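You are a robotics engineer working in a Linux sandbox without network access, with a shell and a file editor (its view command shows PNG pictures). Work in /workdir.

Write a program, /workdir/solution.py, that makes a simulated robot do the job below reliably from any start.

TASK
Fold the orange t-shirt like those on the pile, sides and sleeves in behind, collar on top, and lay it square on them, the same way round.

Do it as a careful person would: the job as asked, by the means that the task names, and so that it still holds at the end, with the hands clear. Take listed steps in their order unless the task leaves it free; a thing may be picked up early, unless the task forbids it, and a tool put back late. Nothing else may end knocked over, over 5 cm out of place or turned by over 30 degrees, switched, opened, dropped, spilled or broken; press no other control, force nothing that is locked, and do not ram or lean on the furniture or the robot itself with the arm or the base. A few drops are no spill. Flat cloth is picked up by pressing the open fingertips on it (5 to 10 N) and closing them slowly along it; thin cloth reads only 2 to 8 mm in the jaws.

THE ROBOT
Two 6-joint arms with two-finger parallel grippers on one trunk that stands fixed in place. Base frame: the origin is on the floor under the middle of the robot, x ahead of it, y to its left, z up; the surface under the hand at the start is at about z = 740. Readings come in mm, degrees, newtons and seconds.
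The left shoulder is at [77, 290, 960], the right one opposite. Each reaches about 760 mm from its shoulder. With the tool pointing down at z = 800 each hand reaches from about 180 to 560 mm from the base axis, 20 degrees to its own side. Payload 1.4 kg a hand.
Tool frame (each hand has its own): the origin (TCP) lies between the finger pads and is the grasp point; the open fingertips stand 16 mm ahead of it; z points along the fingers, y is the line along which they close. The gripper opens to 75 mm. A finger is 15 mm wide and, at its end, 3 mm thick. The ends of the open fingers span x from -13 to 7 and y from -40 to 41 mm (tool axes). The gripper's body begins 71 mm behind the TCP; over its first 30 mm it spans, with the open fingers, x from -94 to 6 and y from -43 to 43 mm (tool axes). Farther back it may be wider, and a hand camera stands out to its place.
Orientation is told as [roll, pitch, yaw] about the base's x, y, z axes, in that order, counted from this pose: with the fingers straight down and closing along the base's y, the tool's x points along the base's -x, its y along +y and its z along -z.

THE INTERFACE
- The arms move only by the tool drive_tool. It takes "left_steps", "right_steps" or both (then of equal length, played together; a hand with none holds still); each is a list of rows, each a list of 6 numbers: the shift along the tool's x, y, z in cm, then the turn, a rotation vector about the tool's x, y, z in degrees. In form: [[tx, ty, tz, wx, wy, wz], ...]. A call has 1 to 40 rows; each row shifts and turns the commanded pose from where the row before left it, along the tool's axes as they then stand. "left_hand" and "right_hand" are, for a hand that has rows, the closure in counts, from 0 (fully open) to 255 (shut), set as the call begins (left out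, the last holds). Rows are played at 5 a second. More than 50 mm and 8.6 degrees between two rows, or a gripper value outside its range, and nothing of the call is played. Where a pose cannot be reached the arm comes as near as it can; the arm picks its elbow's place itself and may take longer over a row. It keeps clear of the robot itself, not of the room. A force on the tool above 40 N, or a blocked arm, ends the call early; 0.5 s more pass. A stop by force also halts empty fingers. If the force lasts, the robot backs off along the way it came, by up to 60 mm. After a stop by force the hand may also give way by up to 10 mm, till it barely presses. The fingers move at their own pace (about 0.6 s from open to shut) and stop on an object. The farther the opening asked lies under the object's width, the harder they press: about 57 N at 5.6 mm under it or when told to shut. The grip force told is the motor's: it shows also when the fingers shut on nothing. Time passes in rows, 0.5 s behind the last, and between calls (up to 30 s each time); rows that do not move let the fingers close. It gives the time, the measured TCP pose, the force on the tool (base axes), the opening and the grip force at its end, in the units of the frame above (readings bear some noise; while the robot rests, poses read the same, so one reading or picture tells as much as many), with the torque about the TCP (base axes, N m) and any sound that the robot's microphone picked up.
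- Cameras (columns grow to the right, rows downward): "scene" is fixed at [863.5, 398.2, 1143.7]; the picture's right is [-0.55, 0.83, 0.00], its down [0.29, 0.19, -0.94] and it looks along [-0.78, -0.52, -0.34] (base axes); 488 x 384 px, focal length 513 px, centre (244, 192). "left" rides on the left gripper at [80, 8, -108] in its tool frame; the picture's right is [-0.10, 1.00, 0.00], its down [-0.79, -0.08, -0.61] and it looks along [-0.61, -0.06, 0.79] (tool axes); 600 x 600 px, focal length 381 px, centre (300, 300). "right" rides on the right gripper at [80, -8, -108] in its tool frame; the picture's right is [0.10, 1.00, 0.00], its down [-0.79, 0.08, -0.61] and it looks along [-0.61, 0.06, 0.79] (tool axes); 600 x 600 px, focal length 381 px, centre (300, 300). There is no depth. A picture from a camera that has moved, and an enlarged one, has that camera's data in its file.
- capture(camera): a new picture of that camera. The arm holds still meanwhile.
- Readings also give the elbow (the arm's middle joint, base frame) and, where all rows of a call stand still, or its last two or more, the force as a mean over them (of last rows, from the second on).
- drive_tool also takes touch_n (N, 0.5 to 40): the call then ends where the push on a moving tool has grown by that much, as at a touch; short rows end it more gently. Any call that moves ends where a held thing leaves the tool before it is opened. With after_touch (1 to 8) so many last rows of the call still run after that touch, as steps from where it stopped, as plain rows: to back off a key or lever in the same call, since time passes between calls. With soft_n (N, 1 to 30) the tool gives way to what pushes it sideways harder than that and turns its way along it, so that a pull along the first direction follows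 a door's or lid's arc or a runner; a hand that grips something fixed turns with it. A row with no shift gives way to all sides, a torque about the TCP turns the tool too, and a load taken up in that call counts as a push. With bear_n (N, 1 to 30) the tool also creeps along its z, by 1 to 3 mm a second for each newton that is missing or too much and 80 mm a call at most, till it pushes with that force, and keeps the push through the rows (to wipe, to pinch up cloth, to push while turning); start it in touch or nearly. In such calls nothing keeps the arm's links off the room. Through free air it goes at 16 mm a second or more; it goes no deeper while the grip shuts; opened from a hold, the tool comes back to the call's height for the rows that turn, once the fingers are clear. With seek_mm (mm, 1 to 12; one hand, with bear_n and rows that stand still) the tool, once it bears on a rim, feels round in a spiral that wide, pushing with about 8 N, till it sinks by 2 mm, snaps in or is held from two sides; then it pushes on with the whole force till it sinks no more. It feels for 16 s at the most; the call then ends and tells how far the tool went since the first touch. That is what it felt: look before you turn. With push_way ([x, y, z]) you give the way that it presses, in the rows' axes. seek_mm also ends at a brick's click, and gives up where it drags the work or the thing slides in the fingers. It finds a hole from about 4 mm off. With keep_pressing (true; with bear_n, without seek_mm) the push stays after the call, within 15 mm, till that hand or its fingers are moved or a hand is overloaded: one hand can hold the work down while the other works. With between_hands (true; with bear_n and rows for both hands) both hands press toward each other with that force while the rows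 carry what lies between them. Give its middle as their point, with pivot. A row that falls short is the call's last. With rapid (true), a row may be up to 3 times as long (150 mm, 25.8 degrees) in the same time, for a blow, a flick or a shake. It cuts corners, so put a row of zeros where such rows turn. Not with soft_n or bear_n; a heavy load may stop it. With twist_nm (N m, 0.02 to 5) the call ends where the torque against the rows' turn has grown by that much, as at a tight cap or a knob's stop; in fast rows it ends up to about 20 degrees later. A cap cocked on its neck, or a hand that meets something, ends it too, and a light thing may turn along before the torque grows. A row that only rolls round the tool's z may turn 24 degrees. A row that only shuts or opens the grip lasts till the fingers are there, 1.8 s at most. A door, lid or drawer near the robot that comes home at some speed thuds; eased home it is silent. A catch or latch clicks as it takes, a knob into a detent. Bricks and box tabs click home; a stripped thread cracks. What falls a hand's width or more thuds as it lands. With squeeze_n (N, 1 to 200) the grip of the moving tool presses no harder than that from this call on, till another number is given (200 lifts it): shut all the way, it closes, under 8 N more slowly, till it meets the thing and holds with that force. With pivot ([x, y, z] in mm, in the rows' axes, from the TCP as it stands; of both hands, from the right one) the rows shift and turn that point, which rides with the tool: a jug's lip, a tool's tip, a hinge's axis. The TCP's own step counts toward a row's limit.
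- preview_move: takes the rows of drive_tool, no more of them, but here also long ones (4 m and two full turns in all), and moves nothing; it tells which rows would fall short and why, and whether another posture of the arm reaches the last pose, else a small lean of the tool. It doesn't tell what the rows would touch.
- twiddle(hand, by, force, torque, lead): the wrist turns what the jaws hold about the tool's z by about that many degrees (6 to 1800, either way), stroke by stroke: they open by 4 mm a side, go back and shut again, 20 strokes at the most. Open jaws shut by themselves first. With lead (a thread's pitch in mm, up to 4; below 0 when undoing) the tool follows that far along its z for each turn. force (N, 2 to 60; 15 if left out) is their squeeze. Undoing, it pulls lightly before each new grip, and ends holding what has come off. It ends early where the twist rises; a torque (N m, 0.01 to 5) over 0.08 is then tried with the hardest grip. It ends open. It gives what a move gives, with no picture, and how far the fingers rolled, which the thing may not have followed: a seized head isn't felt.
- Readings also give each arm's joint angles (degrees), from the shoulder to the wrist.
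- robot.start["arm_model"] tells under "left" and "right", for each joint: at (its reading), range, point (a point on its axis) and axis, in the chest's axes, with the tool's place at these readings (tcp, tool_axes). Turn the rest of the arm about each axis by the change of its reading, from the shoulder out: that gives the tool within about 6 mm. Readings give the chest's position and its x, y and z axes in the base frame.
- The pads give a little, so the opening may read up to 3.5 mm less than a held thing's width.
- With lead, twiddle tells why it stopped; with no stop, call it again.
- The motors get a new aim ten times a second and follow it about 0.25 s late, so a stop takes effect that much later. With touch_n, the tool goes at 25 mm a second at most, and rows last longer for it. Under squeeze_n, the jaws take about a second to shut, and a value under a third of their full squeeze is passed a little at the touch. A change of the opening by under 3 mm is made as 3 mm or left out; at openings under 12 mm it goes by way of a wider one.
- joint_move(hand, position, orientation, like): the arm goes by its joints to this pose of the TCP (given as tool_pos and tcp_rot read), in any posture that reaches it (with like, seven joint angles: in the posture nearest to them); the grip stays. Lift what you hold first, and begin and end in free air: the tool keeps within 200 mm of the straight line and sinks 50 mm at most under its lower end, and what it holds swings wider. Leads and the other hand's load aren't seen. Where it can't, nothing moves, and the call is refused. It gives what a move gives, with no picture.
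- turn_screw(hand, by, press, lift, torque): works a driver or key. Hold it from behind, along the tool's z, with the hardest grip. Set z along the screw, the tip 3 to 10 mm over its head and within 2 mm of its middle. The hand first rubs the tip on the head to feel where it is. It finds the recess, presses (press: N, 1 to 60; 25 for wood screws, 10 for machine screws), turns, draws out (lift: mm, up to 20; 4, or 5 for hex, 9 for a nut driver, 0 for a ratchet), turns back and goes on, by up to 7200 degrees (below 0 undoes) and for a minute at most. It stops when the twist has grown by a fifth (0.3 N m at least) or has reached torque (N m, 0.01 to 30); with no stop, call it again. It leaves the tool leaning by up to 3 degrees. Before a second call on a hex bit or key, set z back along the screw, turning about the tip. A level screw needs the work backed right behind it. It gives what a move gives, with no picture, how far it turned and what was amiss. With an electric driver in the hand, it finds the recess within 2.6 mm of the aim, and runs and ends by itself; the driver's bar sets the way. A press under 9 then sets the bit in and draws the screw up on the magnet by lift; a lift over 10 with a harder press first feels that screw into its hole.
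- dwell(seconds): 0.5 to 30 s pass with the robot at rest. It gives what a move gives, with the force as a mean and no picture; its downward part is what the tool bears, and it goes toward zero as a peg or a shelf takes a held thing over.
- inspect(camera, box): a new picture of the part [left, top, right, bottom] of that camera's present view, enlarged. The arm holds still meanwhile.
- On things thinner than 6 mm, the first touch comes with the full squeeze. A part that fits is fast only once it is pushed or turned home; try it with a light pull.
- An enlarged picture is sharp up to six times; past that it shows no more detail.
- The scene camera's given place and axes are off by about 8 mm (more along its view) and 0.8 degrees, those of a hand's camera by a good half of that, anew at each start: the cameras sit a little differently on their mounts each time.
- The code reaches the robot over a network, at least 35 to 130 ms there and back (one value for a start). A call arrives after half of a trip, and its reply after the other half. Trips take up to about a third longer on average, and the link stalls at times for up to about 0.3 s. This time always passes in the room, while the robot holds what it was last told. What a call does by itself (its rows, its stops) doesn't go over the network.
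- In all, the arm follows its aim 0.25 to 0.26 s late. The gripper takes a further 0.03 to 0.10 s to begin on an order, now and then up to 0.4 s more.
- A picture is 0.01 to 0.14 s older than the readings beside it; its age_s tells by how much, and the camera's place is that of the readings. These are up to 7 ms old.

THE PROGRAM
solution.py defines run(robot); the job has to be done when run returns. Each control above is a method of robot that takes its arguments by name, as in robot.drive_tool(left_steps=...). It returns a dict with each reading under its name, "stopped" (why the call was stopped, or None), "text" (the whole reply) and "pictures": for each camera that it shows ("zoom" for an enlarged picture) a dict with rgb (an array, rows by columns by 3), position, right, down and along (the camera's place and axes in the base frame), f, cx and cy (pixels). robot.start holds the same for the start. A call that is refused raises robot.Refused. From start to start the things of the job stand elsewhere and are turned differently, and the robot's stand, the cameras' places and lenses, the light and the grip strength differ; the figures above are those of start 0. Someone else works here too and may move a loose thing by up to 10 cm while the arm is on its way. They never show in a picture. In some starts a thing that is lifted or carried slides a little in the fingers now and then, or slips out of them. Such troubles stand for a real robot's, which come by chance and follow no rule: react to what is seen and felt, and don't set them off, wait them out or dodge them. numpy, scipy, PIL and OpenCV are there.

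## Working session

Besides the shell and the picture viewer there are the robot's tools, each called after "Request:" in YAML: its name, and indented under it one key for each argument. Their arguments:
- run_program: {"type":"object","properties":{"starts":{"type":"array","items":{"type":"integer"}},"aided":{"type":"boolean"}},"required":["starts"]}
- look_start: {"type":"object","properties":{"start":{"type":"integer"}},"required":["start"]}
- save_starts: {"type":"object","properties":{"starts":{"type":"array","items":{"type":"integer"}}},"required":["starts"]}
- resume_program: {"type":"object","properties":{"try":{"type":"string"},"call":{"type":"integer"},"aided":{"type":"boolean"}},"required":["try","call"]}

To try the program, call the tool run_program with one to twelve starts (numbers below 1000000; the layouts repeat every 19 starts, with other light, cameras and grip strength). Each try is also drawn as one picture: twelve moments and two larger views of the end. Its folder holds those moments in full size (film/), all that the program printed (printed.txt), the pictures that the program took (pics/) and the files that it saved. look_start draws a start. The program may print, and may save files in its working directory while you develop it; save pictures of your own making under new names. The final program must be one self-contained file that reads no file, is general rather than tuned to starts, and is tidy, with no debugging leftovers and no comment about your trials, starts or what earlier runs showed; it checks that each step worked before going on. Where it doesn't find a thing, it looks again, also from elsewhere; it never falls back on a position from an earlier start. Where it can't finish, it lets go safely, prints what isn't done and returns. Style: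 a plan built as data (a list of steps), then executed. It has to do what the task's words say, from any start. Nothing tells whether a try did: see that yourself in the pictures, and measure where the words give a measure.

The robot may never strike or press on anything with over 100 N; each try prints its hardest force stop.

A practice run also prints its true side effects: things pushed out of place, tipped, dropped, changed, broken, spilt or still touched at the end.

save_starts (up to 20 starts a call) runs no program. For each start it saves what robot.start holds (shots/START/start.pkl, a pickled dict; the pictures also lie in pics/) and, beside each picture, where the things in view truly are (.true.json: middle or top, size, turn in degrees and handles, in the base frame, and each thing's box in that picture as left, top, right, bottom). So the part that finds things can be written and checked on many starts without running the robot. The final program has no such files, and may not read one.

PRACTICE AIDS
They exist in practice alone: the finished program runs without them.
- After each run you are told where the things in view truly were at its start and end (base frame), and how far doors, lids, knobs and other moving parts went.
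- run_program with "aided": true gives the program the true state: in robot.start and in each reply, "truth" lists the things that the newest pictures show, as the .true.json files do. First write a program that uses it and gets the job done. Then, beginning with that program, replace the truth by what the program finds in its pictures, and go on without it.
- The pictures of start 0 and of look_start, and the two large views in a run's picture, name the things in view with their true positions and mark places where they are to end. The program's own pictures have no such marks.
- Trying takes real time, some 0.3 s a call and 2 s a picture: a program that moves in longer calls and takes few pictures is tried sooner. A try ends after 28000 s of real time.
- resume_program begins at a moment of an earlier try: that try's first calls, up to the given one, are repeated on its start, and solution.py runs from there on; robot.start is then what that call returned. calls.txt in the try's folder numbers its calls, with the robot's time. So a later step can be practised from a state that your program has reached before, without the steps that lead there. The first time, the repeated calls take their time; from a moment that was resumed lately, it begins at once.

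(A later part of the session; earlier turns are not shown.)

```bash
cd /workdir && wc -l src/*.py && cat src/job.py src/plan.py
```

```text
  283 src/cal.py
  241 src/carry.py
  559 src/job.py
  182 src/kin.py
  105 src/look.py
   34 src/plan.py
  254 src/rig.py
  214 src/shirt.py
 1872 total
# ---------------------------------------------------------------- the folds, as ways for the hands

HELD_EDGE, HANGING_HEIGHT = 406.0, 465.0
FOLD_ENDS = np.array([43.0, 400.0])


def moved(places, shift=0.0, stretch=0.0):
    apart = unit(places["left"] - places["right"]) if stretch else 0.0
    return {hand: place + shift + SIDE[hand] * apart * stretch / 2 for hand, place in places.items()}


def side_fold_way(places, inward, z, sizes=(1.0, 1.0)):
    """Lifts the fold line till the side hangs free, and brings it back so that the side goes under."""
    sizes = dict(zip(places, sizes))
    return [station(places, z, 3)] + [
        station(reachable(moved({hand: places[hand] + inward * shift * sizes[hand] for hand in HANDS}, 0, stretch), z + height),
                {hand: z + height * sizes[hand] for hand in HANDS}, care) for shift, height, stretch, care in
        ((40, 100, 28, 0.3), (150, 188, 42, 0.1), (145, 170, 44, 0.1), (70, 92, 46, 0.3), (-4, 13, 46, 2))]


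def carried_fold_way(places, inward, new_places, new_inward, z):
    """The same fold, but the whole shirt is lifted by its line and laid out anew in another place."""
    sag = norm(new_places["left"] - new_places["right"]) - norm(places["left"] - places["right"])
    stops = ((moved(places, 0, sag - 10), inward, 90, 365), (new_places, new_inward, 365, 365), (new_places, new_inward, 355, 325))
    hanging = [station(reachable(moved(spots, towards * shift, 46), z + height), z + height, 0.05)
               for spots, towards, shift, height in stops]
    return side_fold_way(places, inward, z)[:2] + hanging + side_fold_way(new_places, new_inward, z)[3:]


def spreading_way(frame, width, z):
    """Sets the lower end of the hanging shirt down and draws it out, so that the held edge ends at the frame's hem."""
    line = frame.angle + (90 if frame.up[0] > 0 else -90)
    return [station(reachable(abreast(frame.place([down, 0]), line, width), z + height), z + height, care) for down, height, care in
            ((-50, HANGING_HEIGHT, 0.1), (-45, 415, 0.1), (200, 205, 0.1), (340, 78, 0.3), (HELD_EDGE, 22, 1))]


def half_fold_way(places, z):
    """Lifts the strip by its middle till both halves hang; the growing tilt of the fingers keeps the sleeves in."""
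    return [station(moved(places, 0, stretch), z + height, care, tilt)
            for height, stretch, care, tilt in ((0, 0, 6, 44), (110, 6, 2, 58), (265, 10, 2, 74))]


def laying_way(width, pile):
    """Sets the hanging collar down at the pile's collar and lays the rest toward its other end."""
    return [station(abreast(pile.frame.place([down, pile.box[1].mean()]), pile.frame.angle + 90, width), pile.top + height, care, tilt)
            for down, height, care, tilt in
            ((14, 268, 1, 76), (14, 246, 1, 76), (10, 220, 1, 76), (95, 140, 1, 70), (170, 64, 1, 52), (207, 26, 1.5, 44))]


def laying_margin(pile, shifts=0.0):
    """How far within the reach of both hands the pile stands, or would stand after those shifts."""
    margins = []
    for hand in HANDS:
        first, last = (pile.frame.place([down, 50 * SIDE[hand]]) + shifts for down in (10, 207))
        margins += [790 - distance(hand, first), 700 - distance(hand, last), trunk_distance(at_height(last, 860.0)) - 70]
    return np.min(margins, 0)


def work_area(table, pile):
    """The middle of what both hands reach, a little to the side where the table is and the pile is not."""
    spots = np.array([[450.0, 130.0], [450.0, -130.0]])
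    return spots[(10 * np.minimum(table.inside(spots), 100) + pile.gap(spots)).argmax()]


def handy_place(pile, table, taken=(), room=20.0):
    """The pile, shifted as little as it takes for both hands to reach it with ease, and to leave room at the places taken."""
    shifts = grid(np.arange(-600, 601, 5), np.arange(-600, 601, 5))
    lacks = [30 - laying_margin(pile, shifts)] + [room - pile.gap(place - shifts) for place in taken]
    lacks += [15 - table.inside(corner[:2] + shifts) for corner in pile.corners(0)[:4]]
    return pile.shifted(shifts[(20 * np.maximum(lacks, 0).sum(0) + norm(shifts)).argmin()])


def place_aside(pile, table):
    """The pile, shifted if it stands where the shirt is to be spread."""
    middle = work_area(table, pile)
    return pile if pile.gap(middle) > 85 else handy_place(pile, table, [middle], 205)


def reach_at(z):
    return np.interp(z, [762, 770, 790, 810, 850, 900, 1000, 1100, 1250], [662, 690, 700, 728, 760, 776, 776, 762, 705])


def reachable(places, z):
    """The places, moved (together, if that will do) till the hands reach them at that height, clear of the trunk."""
    shifts = grid(np.arange(-240, 241, 6), np.arange(-240, 241, 6))

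    def least_shift(spots):
        lacks = [lack for hand, spot in spots.items() for lack in (
            distance(hand, spot + shifts) - reach_at(z), 180 - distance(hand, spot + shifts),
            50 - trunk_distance(at_height(spot + shifts, 860.0)))]
        return shifts[(8 * np.maximum(lacks, 0).sum(0) + norm(shifts)).argmin()]

    return {hand: place + least_shift({hand: place}) for hand, place in moved(places, least_shift(places)).items()}


def best_frames(angles, margins_of):
    """For each heading the cost and the frame in which a list of margins (mm) is met best; the cheapest first."""
    middles, found = grid(np.arange(260, 600, 10), np.arange(-350, 450, 10)), []
    for angle in angles:
        margins = margins_of(lambda *own: middles + Frame((0, 0), angle, MIDDLE).place(own), angle)
        cost = sum(np.exp(np.minimum(-margin / 14, 30)) for margin in margins)
        found.append((cost.min(), Frame(middles[cost.argmin()], angle, MIDDLE)))
    return sorted(found, key=lambda one: one[0])


def fold_hands(angle):
    """The hands that take a fold line's collar end and hem end, for a shirt with that heading."""
    return HANDS if way(angle)[1] > 0 else HANDS[::-1]


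def first_side(angle):
    return 1 if way(angle)[1] > 0 else -1


def fold_places(frame, line, hands):
    """Where those hands take the ends of a fold line, and the direction from it to the shirt's middle."""
    return dict(zip(hands, frame.place(line))), -np.sign(line[0][1]) * frame.left


def find_work_place(table, pile):
    """The frame in which the shirt is best folded: on the table, off the pile and with all folds in reach."""
    pile = place_aside(pile, table)
    later = pile if laying_margin(pile) > 0 else handy_place(pile, table)

    def gap(places):
        return np.minimum(pile.gap(places), later.gap(places))

    def margins_of(at, angle):
        (upper, lower), first = fold_hands(angle), first_side(angle)
        yield from (pinch_margin(upper, at(45, -76 * first), angle), pinch_margin(lower, at(400, -76 * first), angle),
                    pinch_margin(upper, at(20, 76 * first), angle), at(425, 76 * first)[:, 0] - 212,
                    table.inside(at(400, -76 * first)) - 25, gap(at(212, 0)) - 190, 150 - np.abs(at(212, 0)[:, 1]), 50 - abs(angle))
        for side, hand in zip((1, -1), HANDS):
            yield from (pinch_margin(hand, at(220, 55 * side), angle + 90), table.inside(at(424, 90 * side)) + 22,
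                        table.inside(at(20, 90 * side)) + 12, table.inside(at(424, BODY_SIDE * side)) + 70,
                        pile.gap(at(424, 130 * side)), gap(at(424, 90 * side)) - 25, gap(at(15, 90 * side)) - 25,
                        pile.gap(at(280, 130 * side)), pile.gap(at(150, 200 * side)))

    checked = []
    for cost, frame in best_frames(np.r_[-96:-10:8, 16:97:8], margins_of)[:5]:
        side, z = -first_side(frame.angle), pile.bottom
        ways = (side_fold_way(*fold_places(frame, [[45, 76 * side], [400, 76 * side]], fold_hands(frame.angle)), z),
                half_fold_way({hand: frame.place([220, 55 * SIDE[hand]]) for hand in HANDS}, z))
        try:
            checked.append((cost + sum(Carry(stations, pile.floor).cost for stations in ways) / 3, frame))
        except Trouble:
            continue
    if not checked:
        raise Trouble("there is no place where both hands could fold the shirt")
    return min(checked, key=lambda one: one[0])[1]


def spreading_places(table, pile, width, toward, slant):
    """Frames in which to lay the shirt out, toward the robot or away, with its loose end slanting to a side (or 0)."""
    def margins_of(at, angle):
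        for hand in HANDS:
            side = SIDE[hand] if toward else -SIDE[hand]
            first, last = at(-45, side * width / 2), at(HELD_EDGE, side * width / 2)
            yield from (reach_at(pile.bottom + 430) + 10 - distance(hand, first), distance(hand, first) - 170, first[:, 0] - 180,
                        reach_at(pile.bottom + 22) - distance(hand, last), distance(hand, last) - 200, last[:, 0] - 225,
                        pile.gap(last) - 35, pile.gap(at(212, 205 * side)), pile.gap(at(60, 205 * side)),
                        pile.gap(at(212 + 90 * side, 0)) - 100, table.inside(last) + 10, table.inside(at(20, 90 * side)),
                        pinch_margin(hand, at(30, 130 * side)), 355 * way(angle)[1] * slant - 100 * abs(slant))

    return [frame for _, frame in best_frames(np.arange(-30, 31, 5) + (0 if toward else 180), margins_of)[:5]]


# ---------------------------------------------------------------- the job

class Unseen(Trouble):
    """The shirt is in none of the shots."""


class Job:
    def __init__(self, robot):
        self.rig = Rig(robot)
        self.table = self.pile = self.pile_as_found = self.work_place = self.shirt = self.strip = None
        self.folded, self.trailing, self.edges_held = [], None, []
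        self.on_pile, self.laid, self.leniency = False, False, 1.0

    @property
    def z(self):
        return self.rig.table_z

    # ---- looking

    def survey(self):
        """Looks the table over, calibrates the hands on it and finds the pile and the shirt."""
        rig, shots = self.rig, []
        if not rig.calibration.shots:
            shots += [rig.shot_of(hand, rig.robot.start["pictures"][hand]) for hand in HANDS]
        rig.travel(dict.fromkeys(HANDS, OVERLOOK), FULL_OPENING)
        shots += [rig.shoot(hand) for hand in HANDS]
        for ahead, aside in ((430, 280), (200, 600), (750, 200)):
            for side in (1, -1):
                shots += look_at(rig, around((ahead, aside * side), 380))
            rig.calibration.refine()
            self.pile = self.pile_in(shots)
            if self.pile:
                break
        else:
            raise Trouble("the pile is not to be seen")
        self.table = Table(shots, self.z)
        self.work_place = find_work_place(self.table, self.pile)

    def pile_in(self, shots):
        """Adds close shots of one patch of cloth after the other, till one of them proves to be the pile."""
        table, view = Table(shots, self.z), TopView(shots, TABLE_CHART, self.z + 35)
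        patches = [Cloth(view, mask) for mask in patches_of(view, table)[:3]]
        for patch in sorted(patches, key=lambda cloth: -cloth.print_score):
            close = look_at(self.rig, around(patch.middle, 190))
            shots += close
            try:
                return Pile(close, patch.middle, Table(shots, self.z), self.z)
            except Trouble:
                continue
        return None

    def find_shirt(self):
        """Looks for the shirt on the table; where it is not there, it lies on the pile and is taken off again."""
        if not self.on_pile:
            with contextlib.suppress(Unseen):
                return self.look(self.work_place.place(MIDDLE), 300)
        self.on_pile = False
        self.fetch(self.pile.frame.place(grid([120, 185], [-45, 0, 45])), self.pile.top + 12)

    def shirt_in(self, shots, chart):
        view = TopView(shots, chart, self.z + 6 + 4 * len(self.folded), self.pile.corners(9))
        masks = [mask for mask in patches_of(view, self.table) if cv2.erode(mask.astype(np.uint8), disc(26 / chart.step)).any()]
        if not masks:
            raise Unseen("the shirt is not to be seen")
        return Cloth(view, masks[0], self.folded)

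    def look(self, centre, radius):
        """Finds the shirt about that place, with more shots for as long as a part of its rim is out of sight."""
        shots, wanted, self.shirt = [], around(centre, radius), None
        for elsewhere in ((430, 300), (430, -300), (650, 0), None):
            shots += look_at(self.rig, wanted)
            self.pile.follow(shots[-2:])
            try:
                rough = self.shirt_in(shots, TABLE_CHART)
            except Unseen:
                if elsewhere is None:
                    raise
                wanted = around(elsewhere, 380)
                continue
            self.shirt = self.shirt_in(shots, chart_around(rough.middle, 400))
            unseen = self.shirt.unseen_rim()
            unseen = unseen[(self.table.inside(unseen) > 12) & (self.pile.gap(unseen) > 45)]
            if len(unseen) < 3:
                return
            wanted = np.vstack([around(spot, 70)[::5] for spot in unseen[::len(unseen) // 6 + 1]])

    # ---- spreading the shirt out

    def in_the_open(self, places, margin):
        return (self.table.inside(places) > margin) & (self.pile.gap(places) > margin + 21)

    def line_is_flat(self, side):
        """Whether the shirt has its full length that far from its middle, as far as the table shows it."""
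        collar, hem = self.shirt.ends(side)
        hem_shows = self.in_the_open(self.shirt.frame.place([np.nan_to_num(hem), side]), 6)
        return bool(abs(collar - np.interp(abs(side), *OUTLINE[:5].T[::-1])) < 20
                    and abs(hem - SHIRT_LENGTH - 4) < (24 if hem_shows else 45))

    def band_is_flat(self):
        """Whether the middle band of the shirt, which will show in the end, lies flat with its front up."""
        return bool(self.shirt and self.shirt.frame and all(map(self.line_is_flat, (-56, 0, 56)))
                    and np.all(np.abs(self.shirt.print_offset) < [25, 20]))

    def side_is_spread(self, side, least=120):
        shows = {down: self.in_the_open(self.shirt.frame.place([down, 130 * side]), 0) for down in (80, 150, 250, 370)}
        return all(self.shirt.edge(side, down) > (least if shown else least - 22) for down, shown in shows.items())

    def is_spread(self):
        """Whether the shirt lies ready for folding; one lift alone, or a last one by the hem, leaves pleats in it."""
        if len(self.edges_held) < 2 or self.edges_held[-1] == 0 or not self.band_is_flat():
            return False
        first = first_side(self.work_place.angle)
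        return self.side_is_spread(first) and self.side_is_spread(-first, 85)

    def heap_floor(self, places):
        """How high the pile, or the shirt while it is crumpled, may reach at these places."""
        shirt = self.shirt
< truncated lines 295-309 >
...h a line, the left hand's place lies that far along it from the other.
        To lead beyond the limit is of no account.
        """
        points = self.free_rim()
        lines = points[:, None] - points
        merit = norm(lines)
        fits = (np.outer(*(pinch_margin(hand, points) > 0 for hand in HANDS)) & (lines[..., 1] > -0.35 * norm(lines))
                & ((norm(lines) if line is None else lines @ line) > width))
        if leading is not None:
            lead = np.minimum(points @ leading, limit)
            merit = lead[:, None] + lead + 0.8 * np.abs(lines @ across(leading))
            fits &= merit > merit.max(initial=-np.inf) - 120
        for _ in range(6):
            if fits.any():
                pair = points[list(np.unravel_index(np.where(fits, merit + 0.05 * lines[..., 1], -np.inf).argmax(), fits.shape))]
                fits &= ~np.outer(*(norm(points - place) < 25 for place in pair))
                yield dict(zip(HANDS, pair))

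    def holds(self):
        """Edges of the shirt with places for the hands, the best first: its sides (1 and -1) and its hem (0) take turns."""
        frame, first = self.shirt.frame, first_side(self.work_place.angle)
        if frame:
            easier, used = 1 if frame.left[1] > 0 else -1, self.edges_held[-2:] or self.folded[:1]
            for edge in [edge for edge in (first * easier, -first * easier, 0) if edge not in used] + [0]:
                pairs = (self.corner_pairs(edge * frame.left, 220, first * frame.up, edge * frame.left @ frame.origin + 128)
                         if edge else self.corner_pairs(-frame.up))
                yield from ((edge, places) for places in pairs)
        if self.trailing is not None:
            for leading in (self.trailing, across(self.trailing), -across(self.trailing)):
                yield from ((None, places) for places in self.corner_pairs(leading, width=240))
        yield from ((None, places) for places in self.corner_pairs())

    def pull_taut(self, stop):
        """Moves the hands apart till the cloth pulls on them, and gives the width at which it just hangs straight."""
        rig = self.rig
        widths = np.arange(stop[4], 640, 35)
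        carry = Carry([np.r_[stop[:4], width, stop[5:]] for width in widths], self.pile.floor, 90, HANDS, rig.held(HANDS))
        for index, width in enumerate(widths):
            if index:
                carry.go_to(rig, index)
            pull = (rig.force("right") - rig.force("left"))[:2] @ way(stop[3]) / 2
            if pull > 2.6:
                break
        return width - min(45, 9 * max(pull - 1.5, 0))

    def spread(self):
        """Takes the shirt up by two corners, lets it hang and lays it out with its print on top."""
        rig, shirt, z = self.rig, self.shirt, self.z
        above = np.array([430.0, self.work_place.place(MIDDLE)[1] / 2])
        for edge, places in self.holds():
            hanging = abreast(above, 90, norm(places["left"] - places["right"]) - 20)
            try:
                carry = Carry([station(places, z, 1), station(places, z + 150, 0.1), station(hanging, z + HANGING_HEIGHT, 0.5)],
                              self.heap_floor, 90)
                break
            except Trouble:
                continue
        else:
            return self.fetch(self.free_rim(), z)
        self.edges_held.append(edge)
        self.folded, self.trailing = [], None
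        top_faces_away = (carry.stations[0, :2] - shirt.middle) @ across(way(carry.stations[0, 3])) > 0
        carry.pick_up(rig, 38)
        carry.go_to(rig, -1)
        width = self.pull_taut(carry.stations[-1])
        frames = spreading_places(self.table, self.pile, width, top_faces_away == shirt.front_up,
                                  first_side(self.work_place.angle) * (edge == 0))
        hanging = station(abreast(above, 90, width), z + HANGING_HEIGHT)
        carry = first_carry(([hanging] + spreading_way(frame, width, z) for frame in frames), self.pile.floor, 90, HANDS, rig.held(HANDS))
        carry.lay_down(rig, 30)
        first, last = carry.stations[[1, -1], :2]
        self.trailing = unit(first - last)
        self.look(last + 200 * self.trailing, 320)

    # ---- folding

    def sides_are_folded(self, count):
        def is_right(side):
            if side not in self.folded:
                return self.side_is_spread(side)
            return all(abs(self.shirt.edge(side, down) - STRIP_SIDE) < 22 for down in range(60, 390, 40))

        return len(self.folded) == count and self.band_is_flat() and is_right(1) and is_right(-1)

    def fold_first_side(self):
        """Folds a side, with its sleeve, in behind while it takes the shirt to the work place."""
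        side, half = first_side(self.work_place.angle), self.pile.size[1] / 2
        if abs(wrap(self.shirt.frame.angle - self.work_place.angle)) > 105:
            return self.spread()
        self.tuck_under(side, [half - 20 + side * np.clip(self.shirt.print_offset[1], -6, 6), half - 17], self.work_place)

    def fold_second_side(self):
        side, width = -self.folded[0], self.pile.size[1]
        self.tuck_under(side, [width - less - np.mean([self.shirt.edge(-side, down) for down in downs])
                               for less, downs in ((26, (70, 110, 150)), (26, (290, 330, 370)))])

    def tuck_under(self, side, outs, new_frame=None):
        """Folds a side under, along a line that lies that far out at the collar and at the hem."""
        hands, outs = fold_hands(self.work_place.angle), side * np.array(outs)
        ends = np.array([self.shirt.ends(out)[end] for end, out in enumerate(outs)]) + [22, -24]

        def way_from(insets):
            here = fold_places(self.shirt.frame, np.c_[ends + insets, outs], hands)
            if new_frame is None:
                return side_fold_way(*here, self.z, (1.06, 0.76))
            return carried_fold_way(*here, *fold_places(new_frame, np.c_[FOLD_ENDS + insets, outs], hands), self.z)

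        try:
            if not np.all(np.abs(ends - FOLD_ENDS) < 45):
                raise Trouble("the fold line is not laid out")
            carry = first_carry(map(way_from, ((0, 0), (18, 0), (0, -18), (36, 0), (0, -36))), self.pile.floor)
        except Trouble:
            return self.spread()
        carry.pick_up(self.rig, 44)
        self.trailing, self.edges_held = None, []
        carry.lay_down(self.rig, 20)
        self.folded = [side] if new_frame else [-side, side]
        self.look((new_frame or self.shirt.frame).place(MIDDLE), 290)

    def half_fold_carry(self):
        shirt, pile = self.shirt, self.pile
        down = shirt.ends(0)[0] - OUTLINE[0, 0] + pile.size[0] + 2

        def way_from(inset):
            places = {hand: shirt.frame.place([down, SIDE[hand] * (shirt.edge(SIDE[hand], down) - inset)]) for hand in HANDS}
            lift = half_fold_way(places, self.z)
            return lift + laying_way(lift[-1][4], pile)

        return first_carry(map(way_from, (36, 30, 24)), pile.floor)

    def fold_and_lay(self):
        """Lifts the strip by its middle, so that the lower half goes behind, and lays it on the pile."""
        rig = self.rig
        self.measure_pile(self.pile.middle)
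        try:
            carry = self.half_fold_carry()
        except Trouble:
            return self.draw_pile_nearer() if laying_margin(self.pile) < 20 else self.spread()
        carry.pick_up(rig, 68)
        if min(map(rig.width, HANDS)) < ALL_LAYERS:
            raise Trouble("the hands have not got all layers of the shirt")
        self.folded, self.strip, self.shirt = [], self.shirt, None
        carry.go_to(rig, 2, 140)
        carry.go_to(rig, 4, 140)
        carry.trim(rig)
        carry.lay_down(rig)
        self.on_pile = True
        self.inspect()

    def faults(self):
        """How the shirt on the pile differs from a neat one, each measure as a share of what may pass."""
        pile = self.pile
        shots = [shot for side in (-55, 55) for shot in look_at(self.rig, around(pile.middle + side * pile.frame.left, 135))]
        height, print_frame = locate_print(shots, pile.middle, pile.top + 30)
        if print_frame is None:
            return [np.inf]
        frame = self.strip.frame.carried(self.strip.print_frame, print_frame)
        view = TopView(shots, chart_around(pile.middle, 260), pile.top + 18)
        rim = rim_of(patches_of(view, self.table)[0], view.chart)[0]
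        collar, chest = pile.frame.own(frame.place([OUTLINE[0], PRINT_MIDDLE])) - [OUTLINE[0], PRINT_MIDDLE]
        return np.abs([(height - pile.top - 27) / 16, wrap(frame.angle - pile.frame.angle) / 8, collar[1] / 20,
                       chest[1] / 20, (chest[0] + 8) / 20, pile.gap(rim).max() / 20])

    def inspect(self):
        self.laid = max(self.faults()) < self.leniency
        if not self.laid:
            self.leniency += 0.08

    # ---- a pile that is in the way or out of reach

    def measure_pile(self, *guesses):
        for guess in guesses:
            with contextlib.suppress(Trouble):
                self.pile = Pile(look_at(self.rig, around(guess, 190)), guess, self.table, self.z)
                return
        self.survey()

    def has_free_table(self):
        return self.shirt is not None and place_aside(self.pile, self.table) is self.pile

    def pile_is_in_reach(self):
        return self.sides_are_folded(2) and laying_margin(self.pile) > (15 if self.pile_as_found else 0)

    def pile_is_in_place(self):
        return not self.pile_as_found or norm(self.pile.middle - self.pile_as_found.middle) < 22

    def draw_pile(self, goal):
        pile = self.pile
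        self.pile_as_found = self.pile_as_found or pile.shifted(0.0)
        drag(self.rig, pile, goal.middle - pile.middle)
        self.measure_pile(goal.middle, (goal.middle + pile.middle) / 2, pile.middle)

    def draw_pile_aside(self):
        self.draw_pile(place_aside(self.pile, self.table))
        self.work_place = find_work_place(self.table, self.pile)

    def draw_pile_nearer(self):
        self.measure_pile(self.pile.middle)
        self.draw_pile(handy_place(self.pile, self.table, self.shirt.rim[::8]))

    def top_print(self):
        shots = look_at(self.rig, around(self.pile.middle, 160))
        return locate_print(shots, self.pile.middle, self.pile.top + 30 * self.on_pile)[1]

    def push_pile_back(self):
        pile, before = self.pile, self.top_print()
        self.pile = pile.shifted(push(self.rig, pile, self.pile_as_found))
        after = self.top_print()
        if before and after:
            self.pile.frame = pile.frame.carried(before, after)
        if self.laid and self.pile_is_in_place():
            self.leniency += 0.3
            self.inspect()

    # ---- after trouble

    def fetch(self, points, z):
        """Takes the shirt by one of these points with one hand, where both cannot get at it."""
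        merits = {hand: np.minimum(pinch_margin(hand, points), 40) * 5 + norm(points - points.mean(0)) for hand in HANDS}
        hand = max(HANDS, key=lambda one: merits[one].max())
        place = points[merits[hand].argmax()]
        Carry([station({hand: place}, z + height) for height in (0, 60)], self.pile.floor, 0, (hand,)).pick_up(self.rig, 40)
        self.draw_out(hand)

    def draw_out(self, hand):
        """Lays what one hand holds out in a line across the work place."""
        rig, middle = self.rig, self.work_place.place(MIDDLE)
        place, onward = pose_of(hand, rig.joints(hand))[0], way(62 * SIDE[hand])
        stops = [(place[:2], place[2] - self.z + 10), (place[:2], 380), (middle - 230 * onward, 500),
                 (middle - 230 * onward, 440), (middle, 220), (middle + 240 * onward, 30)]
        self.folded, self.trailing = [], None
        Carry([station(reachable({hand: spot}, self.z + height), self.z + height) for spot, height in stops],
              self.pile.floor, 0, (hand,), rig.held((hand,))).lay_down(rig, 36)
        self.look(middle, 340)

    def let_go(self, hands=HANDS):
        rig = self.rig
        rig.set_fingers(hands, 36)
        lifted = {hand: shifted(hand, rig.joints(hand), 50 * UP) for hand in hands}
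        if all(slack(joints) > 0 for joints in lifted.values()):
            rig.follow({hand: joints[None] for hand, joints in lifted.items()})

    def recover(self):
        """Puts down whatever the hands still hold, and looks again."""
        rig = self.rig
        holding = [hand for hand in HANDS[::-1] if holds_cloth(rig, hand) and rig.tip(hand)[2] > self.z + 40][:1]
        self.let_go([hand for hand in HANDS if hand not in holding])
        if holding:
            rig.travel({OTHER[holding[0]]: PARKED})
            self.draw_out(holding[0])
        elif self.work_place and not self.on_pile:
            self.look(self.work_place.place(MIDDLE), 340)

    def attempt(self, action):
        """Does a step; whatever goes wrong in it, the hands are to get free again."""
        for next_action in (action, Job.recover, Job.recover, Job.let_go):
            try:
                return next_action(self)
            except Exception as trouble:
                print("Trouble:", trouble)
                self.shirt = None

# ---------------------------------------------------------------- the plan

Step = collections.namedtuple("Step", "aim action is_done tries")

PLAN = [
    Step("find the pile", Job.survey, lambda job: job.work_place is not None, 3),
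    Step("find the shirt", Job.find_shirt, lambda job: job.shirt is not None, 12),
    Step("draw the pile aside, if it is in the way", Job.draw_pile_aside, Job.has_free_table, 5),
    Step("spread the shirt out, print up", Job.spread, Job.is_spread, 36),
    Step("fold one side and its sleeve in behind", Job.fold_first_side, lambda job: job.sides_are_folded(1), 14),
    Step("fold the other side and its sleeve in behind", Job.fold_second_side, lambda job: job.sides_are_folded(2), 11),
    Step("draw the pile nearer, if both hands cannot reach it", Job.draw_pile_nearer, Job.pile_is_in_reach, 8),
    Step("fold the shirt in half and lay it square on the pile", Job.fold_and_lay, lambda job: job.laid, 8),
    Step("leave the pile where it stood", Job.push_pile_back, lambda job: job.laid and job.pile_is_in_place(), 20),
]
TIDYING = [Step("leave the pile where it stood", Job.push_pile_back, Job.pile_is_in_place, 10)]


def execute(plan, job):
    """Always goes on from the last step whose result is there to be seen; gives the steps that are left undone."""
    tries = collections.Counter()
    while True:
        left = list(itertools.takewhile(lambda step: not step.is_done(job), plan[::-1]))[::-1]
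        if not left or any(tries[step] >= step.tries for step in left):
            return left
        tries[left[0]] += 1
        job.attempt(left[0].action)


def run(robot):
    job = Job(robot)
    left = execute(PLAN, job)[:-1] + execute(TIDYING, job)
    print("Not done: " + "; ".join(step.aim for step in left) if left else "The shirt lies folded on the pile.")
```

```bash
cd /workdir && cat src/carry.py
```

```text
# ---------------------------------------------------------------- handling cloth

STIFFNESS = np.array([100.0, 100.0, 135.0, 50.0, 35.0, 35.0])      # of the joints, N m a radian
PINCH_FORCE = -6.5 * UP
LEAST_CLOTH, THIN_PINCH, ALL_LAYERS = 0.7, 2.45, 4.4              # what the jaws read with that in them
PARKED = np.array([-70.0, -22.0, 100.0, 78.0, 90.0, 0.0])
HOVER = np.array([0.0, 0.0, 55.0, 0.0, 0.0, 0.0])


def shifted(hand, joints, shift):
    place, axes = pose_of(hand, joints)
    return joints_for(hand, place + shift, axes)


def pressed(hand, joints, force):
    """The joint angles to ask for, so that the soft arm presses with that force at this pose."""
    levers = (pose_of(hand, joints + np.eye(6) * 0.1)[0] - pose_of(hand, joints)[0]) / math.radians(0.1) / 1000
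    return joints + np.degrees(levers @ force / STIFFNESS)


def miss_of(rig, hand):
    """What the hand lacks of the place that it was sent to."""
    return np.clip(pose_of(hand, rig.joints(hand))[0] - rig.tip(hand), -15, 15)


def holds_cloth(rig, hand):
    return LEAST_CLOTH < rig.width(hand) < 17.0


def check_hold(rig, hands):
    for hand in hands:
        if not holds_cloth(rig, hand):
            raise Trouble(f"the {hand} hand holds no cloth")


def press_and_shut(rig, goals, opening):
    """Presses the open fingertips on the cloth and shuts them along it."""
    rig.follow({hand: shifted(hand, joints, 24 * UP)[None] for hand, joints in goals.items()}, opening=opening)
    skid = {hand: 9.0 * pose_of(hand, joints)[1][:, 2] * [1, 1, 0] for hand, joints in goals.items()}
    aims = {hand: shifted(hand, joints, miss_of(rig, hand) * [1, 1, 0.6] - skid[hand]) for hand, joints in goals.items()}
    rig.play({hand: np.array([shifted(hand, joints, 16 * UP), shifted(hand, joints, 5 * UP),
                              pressed(hand, joints, PINCH_FORCE / 2), pressed(hand, joints, PINCH_FORCE)])
              for hand, joints in aims.items()})
    rig.set_fingers(goals, 0.0)
    rig.play({hand: np.array([aims[hand], shifted(hand, joints, 10 * UP)]) for hand, joints in goals.items()})


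def pinch(rig, goals, opening):
    """Pinches the cloth up; a hand that gets too little of it tries again with its fingers farther apart."""
    press_and_shut(rig, goals, opening)
    for wider in (12, 24):
        again = {hand: joints for hand, joints in goals.items() if rig.width(hand) < THIN_PINCH}
        if again:
            rig.set_fingers(again, 24.0)
            press_and_shut(rig, again, min(opening + wider, FULL_OPENING))
    check_hold(rig, goals)


def pinch_margin(hand, places, yaw=None):
    """Roughly how far the places lie within the hand's reach for a pinch with about that yaw."""
    twist = 0.0 if yaw is None else np.abs(wrap(yaw - outward(hand, places), 180)) - 15
    reach = np.interp(twist, [0, 30, 45, 60, 75, 90], [665, 648, 622, 592, 548, 518])
    from_trunk = trunk_distance(at_height(places, 860.0)) - 105
    return np.minimum(reach - distance(hand, places), np.minimum(from_trunk, distance(hand, places) - 200))


def station(places, heights, care=0.0, tilt=0.0):
    """A stop on the hands' way: their middle, the line between them, how much their attitude matters, and their tilt."""
    heights = heights if isinstance(heights, dict) else dict.fromkeys(places, heights)
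    ends = [at_height(places[hand], heights[hand]) for hand in HANDS if hand in places]
    line = ends[0] - ends[-1]
    return np.r_[np.mean(ends, 0), heading(line), norm(line[:2]), line[2], care, tilt]


def abreast(middle, angle, width):
    return {hand: middle + SIDE[hand] * way(angle) * width / 2 for hand in HANDS}


class Carry:
    """The way of one or both hands through stations; without twist the fingers close across the line between them.

    It begins with a pinch at the first station, unless the hands hold on already at the joint angles `held`.
    """

    def __init__(self, stations, floor, twist=0.0, hands=HANDS, held=None):
        self.stations = stations = np.array(stations)
        stations[:, 3] = np.unwrap(stations[:, 3], period=360)
        legs = np.abs(np.diff(stations, axis=0))
        self.marks = np.r_[0, np.cumsum(np.ceil((norm(legs[:, :3]) + legs[:, 4] / 2) / 90 + legs[:, 3] / 40 + 1e-6))].astype(int)
        way_points = np.column_stack([np.interp(np.arange(self.marks[-1] + 1), self.marks, column) for column in stations.T])
        half = at_height(way(way_points[:, 3]) * way_points[:, 4:5], way_points[:, 5]) / 2
        paths = {hand: np.c_[way_points[:, :3] + SIDE[hand] * half, way_points[:, [3, 6, 7]] + [twist, 0, 0]] for hand in hands}
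        plans, trouble = [], None
        for lead_in, pinches in [({hand: paths[hand][:1] for hand in hands}, [])] if held else self.approaches(paths):
            try:
                tracks, cost = plan_tracks({hand: np.vstack([lead_in[hand], path[1:], path[-1] + HOVER])
                                            for hand, path in paths.items()}, floor, held)
            except Trouble as refusal:
                trouble = refusal
                continue
            plans.append((cost + 4 * len(pinches[1:]), tracks, pinches))
            if stations[0, 4] > 240:
                break
        if not plans:
            raise trouble
        self.cost, self.tracks, self.pinches = min(plans, key=lambda plan: plan[0])
        self.marks += self.pinches[-1][0] if self.pinches else 0
        self.at = self.marks[0] if self.pinches else -1

    @staticmethod
    def approaches(paths):
        """Waypoints up to the first station, and who pinches at which: together, or in turn."""
        yield {hand: [path[0] + HOVER, path[0]] for hand, path in paths.items()}, [(1, tuple(paths))]
        for first in paths if len(paths) == 2 else ():
            second, loose = OTHER[first], np.array([1, 1, 1, 1, 0.05, 1])
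            here, there = paths[first][0], paths[second][0]
            waiting = [there * loose + [0, SIDE[second] * aside, height, 0, 0, 0] for aside, height in ((150, 150), (150, 150), (50, 90))]
            yield ({first: [here + HOVER, here] + [here * loose + HOVER / 5] * 3,
                    second: waiting + [there + HOVER, there]}, [(1, (first,)), (4, (second,))])

    def pick_up(self, rig, opening):
        rig.travel({hand: self.tracks[hand][0] if hand in self.tracks else PARKED for hand in HANDS}, opening)
        done = 0
        for index, hands in self.pinches:
            if index > done + 1:
                rig.follow({hand: track[np.r_[done + 1:index, index - (hand in hands)]] for hand, track in self.tracks.items()})
            pinch(rig, {hand: self.tracks[hand][index] for hand in hands}, opening)
            done = index

    def go_to(self, rig, stop, speed=TRAVEL_SPEED):
        rig.follow({hand: track[self.at + 1:self.marks[stop] + 1] for hand, track in self.tracks.items()}, speed)
        self.at = self.marks[stop]
        check_hold(rig, self.tracks)

    def trim(self, rig):
        """Shifts the rest of the way by what the hands lack of their places, but leaves the pull on the cloth as it is."""
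        misses = {hand: miss_of(rig, hand) for hand in HANDS}
        line = unit(rig.tip("left") - rig.tip("right"))
        pull = line * ((misses["left"] - misses["right"]) @ line) / 2
        for hand, track in self.tracks.items():
            trimmed = shifted(hand, track, misses[hand] - SIDE[hand] * pull)
            self.tracks[hand] = np.where(slack(trimmed)[:, None] > 1, trimmed, track)

    def lay_down(self, rig, opening=24.0):
        self.go_to(rig, -1)
        rig.set_fingers(self.tracks, opening)
        rig.follow({hand: [shifted(hand, track[-2], -28 * pose_of(hand, track[-2])[1][:, 2]), track[-1]]
                    for hand, track in self.tracks.items()})


def first_carry(options, *arguments):
    """The first of several lists of stations that the arms can follow."""
    trouble = Trouble("there is no way to take hold of the shirt")
    for stations in options:
        try:
            return Carry(stations, *arguments)
        except Trouble as refusal:
            trouble = refusal
    raise trouble



# ---------------------------------------------------------------- sliding the pile

STROKE_ATTITUDES = grid(np.arange(-180, 180, 10), [0, 10, 18, 24, 28, 32, 37, 43, 50], np.arange(-100, 101, 25))
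HAND_CORNERS = np.vstack([grid([-97, 3], [-12, 12], [-87]) * share for share in (0.2, 0.4, 0.7)]       # from the fingertips
                         + [grid([-97, -47, 3], [-43, 0, 43], [-87]), grid([50, 101], [-24, 24], [-100])])
PILE_GYRATION, PACKET_HEIGHT = 165.0, 50.0
DRAG_PRESS, DRAG_PULL = 12.0, 6.0
NEAR=0.8


def stroke(points, floor, cost_of):
    """The hand, and its joint angles from above through the points and up again, in the attitude that costs least."""
    found = []
    for hand in HANDS:
        axes = attitude(*(STROKE_ATTITUDES + [outward(hand, points.mean(0)), 0, 0]).T)
        places = np.repeat(np.vstack([points[0], points, points[-1]])[:, None], len(axes), 1)
        places[[0, -1]] += 70 * UP - 40 * axes[..., 2]
        joints, costs = joints_for(hand, places, axes), cost_of(axes)
        fits = np.flatnonzero(np.isfinite(costs) & (slack(joints) > 3.0).all(0))
        found += [(costs[k] + 60 / slack(joints[:, k]).min(), hand, joints[:, k])
                  for k in fits[has_room(hand, joints[:, fits], floor).all(0)]]
    if not found:
        raise Trouble("no hand can slide the pile that way")
    return min(found, key=lambda one: one[0])[1:]


def drag(rig, pile, shift):
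    """Presses the shut fingers on the pile, ahead of its middle and as upright as can be, and draws it along."""
    spots, onward = pile.frame.place(grid(*(np.linspace(low + 36, high - 36, 15) for low, high in pile.box))), unit(shift)
    beyond = np.maximum(np.minimum(*(distance(hand, spots) for hand in HANDS)) - 656, 0)
    first = spots[(spots @ onward - np.abs((spots - pile.middle) @ across(onward)) - 3 * beyond).argmax()]
    hand, track = stroke(at_height(through([first, first + shift + 6 * onward], 8), pile.top), pile.floor,
                         lambda axes: 100 * norm(axes[:, :2, 2]))
    rig.travel({hand: track[0], OTHER[hand]: PARKED}, 0.0)
    rig.follow({hand: [shifted(hand, track[1], 20 * UP), track[1], pressed(hand, track[1], -DRAG_PRESS * UP)]}, 100)
    rig.follow({hand: [pressed(hand, joints, at_height(DRAG_PULL * onward, -DRAG_PRESS)) for joints in track[1:-1]]}, 50)
    rig.follow({hand: [pressed(hand, track[-2], -DRAG_PRESS * UP), shifted(hand, track[-2], 20 * UP), track[-1]]})


def pushes(pile, goal):
    """Places on the pile's edges and short shifts that take it toward the goal; first those that keep it near at hand."""
    lack, found = goal.middle - pile.middle, []
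    for axis, sign, slant, longest in itertools.product((0, 1), (1, -1), (0, 20), (85, 45)):
        inward = sign * pile.frame.axes[axis]
        onward = turned(inward, np.clip(wrap(heading(lack) - heading(inward)), -slant, slant))
        shift = onward * min(lack @ onward, longest)
        turn_by = wrap(goal.frame.angle - pile.frame.angle) * (norm(shift) / norm(lack)) ** 2
        for offset in np.linspace(-1, 1, 13) * (pile.size[1 - axis] / 2 - 22) if lack @ inward > 10 else ():
            lever = offset * across(inward) - inward * pile.size[axis] / 2
            skew = turn_by - math.degrees(across(lever) @ shift / PILE_GYRATION ** 2)
            found.append((math.hypot(norm(lack - shift), 4 * skew) + NEAR * norm(pile.middle + shift), pile.middle + lever, shift))
    return [one[1:] for one in sorted(found, key=lambda one: one[0])]


def pushing_stroke(pile, goal):
    """The best push that a hand can make so low, and leaning so far off, that it touches only the lowest shirt."""
    for first, shift in pushes(pile, goal):
        def overhang(axes):
            corners = at_height(first, pile.bottom) + HAND_CORNERS @ axes.transpose(0, 2, 1)
            depth = np.minimum(-pile.gap(corners), pile.top + PACKET_HEIGHT - corners[..., 2]).max(1)
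            return np.where(depth < 4, np.maximum(depth, -8), np.inf)

        back = -30 * unit(shift)
        line = np.vstack([through([first + back, first + shift], 4), first + shift + back])
        with contextlib.suppress(Trouble):
            return stroke(at_height(line, pile.bottom + 1), lambda _: pile.bottom, overhang)
    raise Trouble("no hand can push the pile back")


def push(rig, pile, goal):
    """Pushes the pile a part of its way to the goal, and tells how far."""
    hand, track = pushing_stroke(pile, goal)
    rig.travel({hand: track[0], OTHER[hand]: PARKED}, 0.0)
    rig.follow({hand: [shifted(hand, track[1], 10 * UP)]}, 120)
    rig.follow({hand: shifted(hand, track[1:-1], miss_of(rig, hand))}, 50)
    rig.follow({hand: track[-1:]})
    first, last = pose_of(hand, track[[0, -1]])[0]
    return (last - first)[:2]
```

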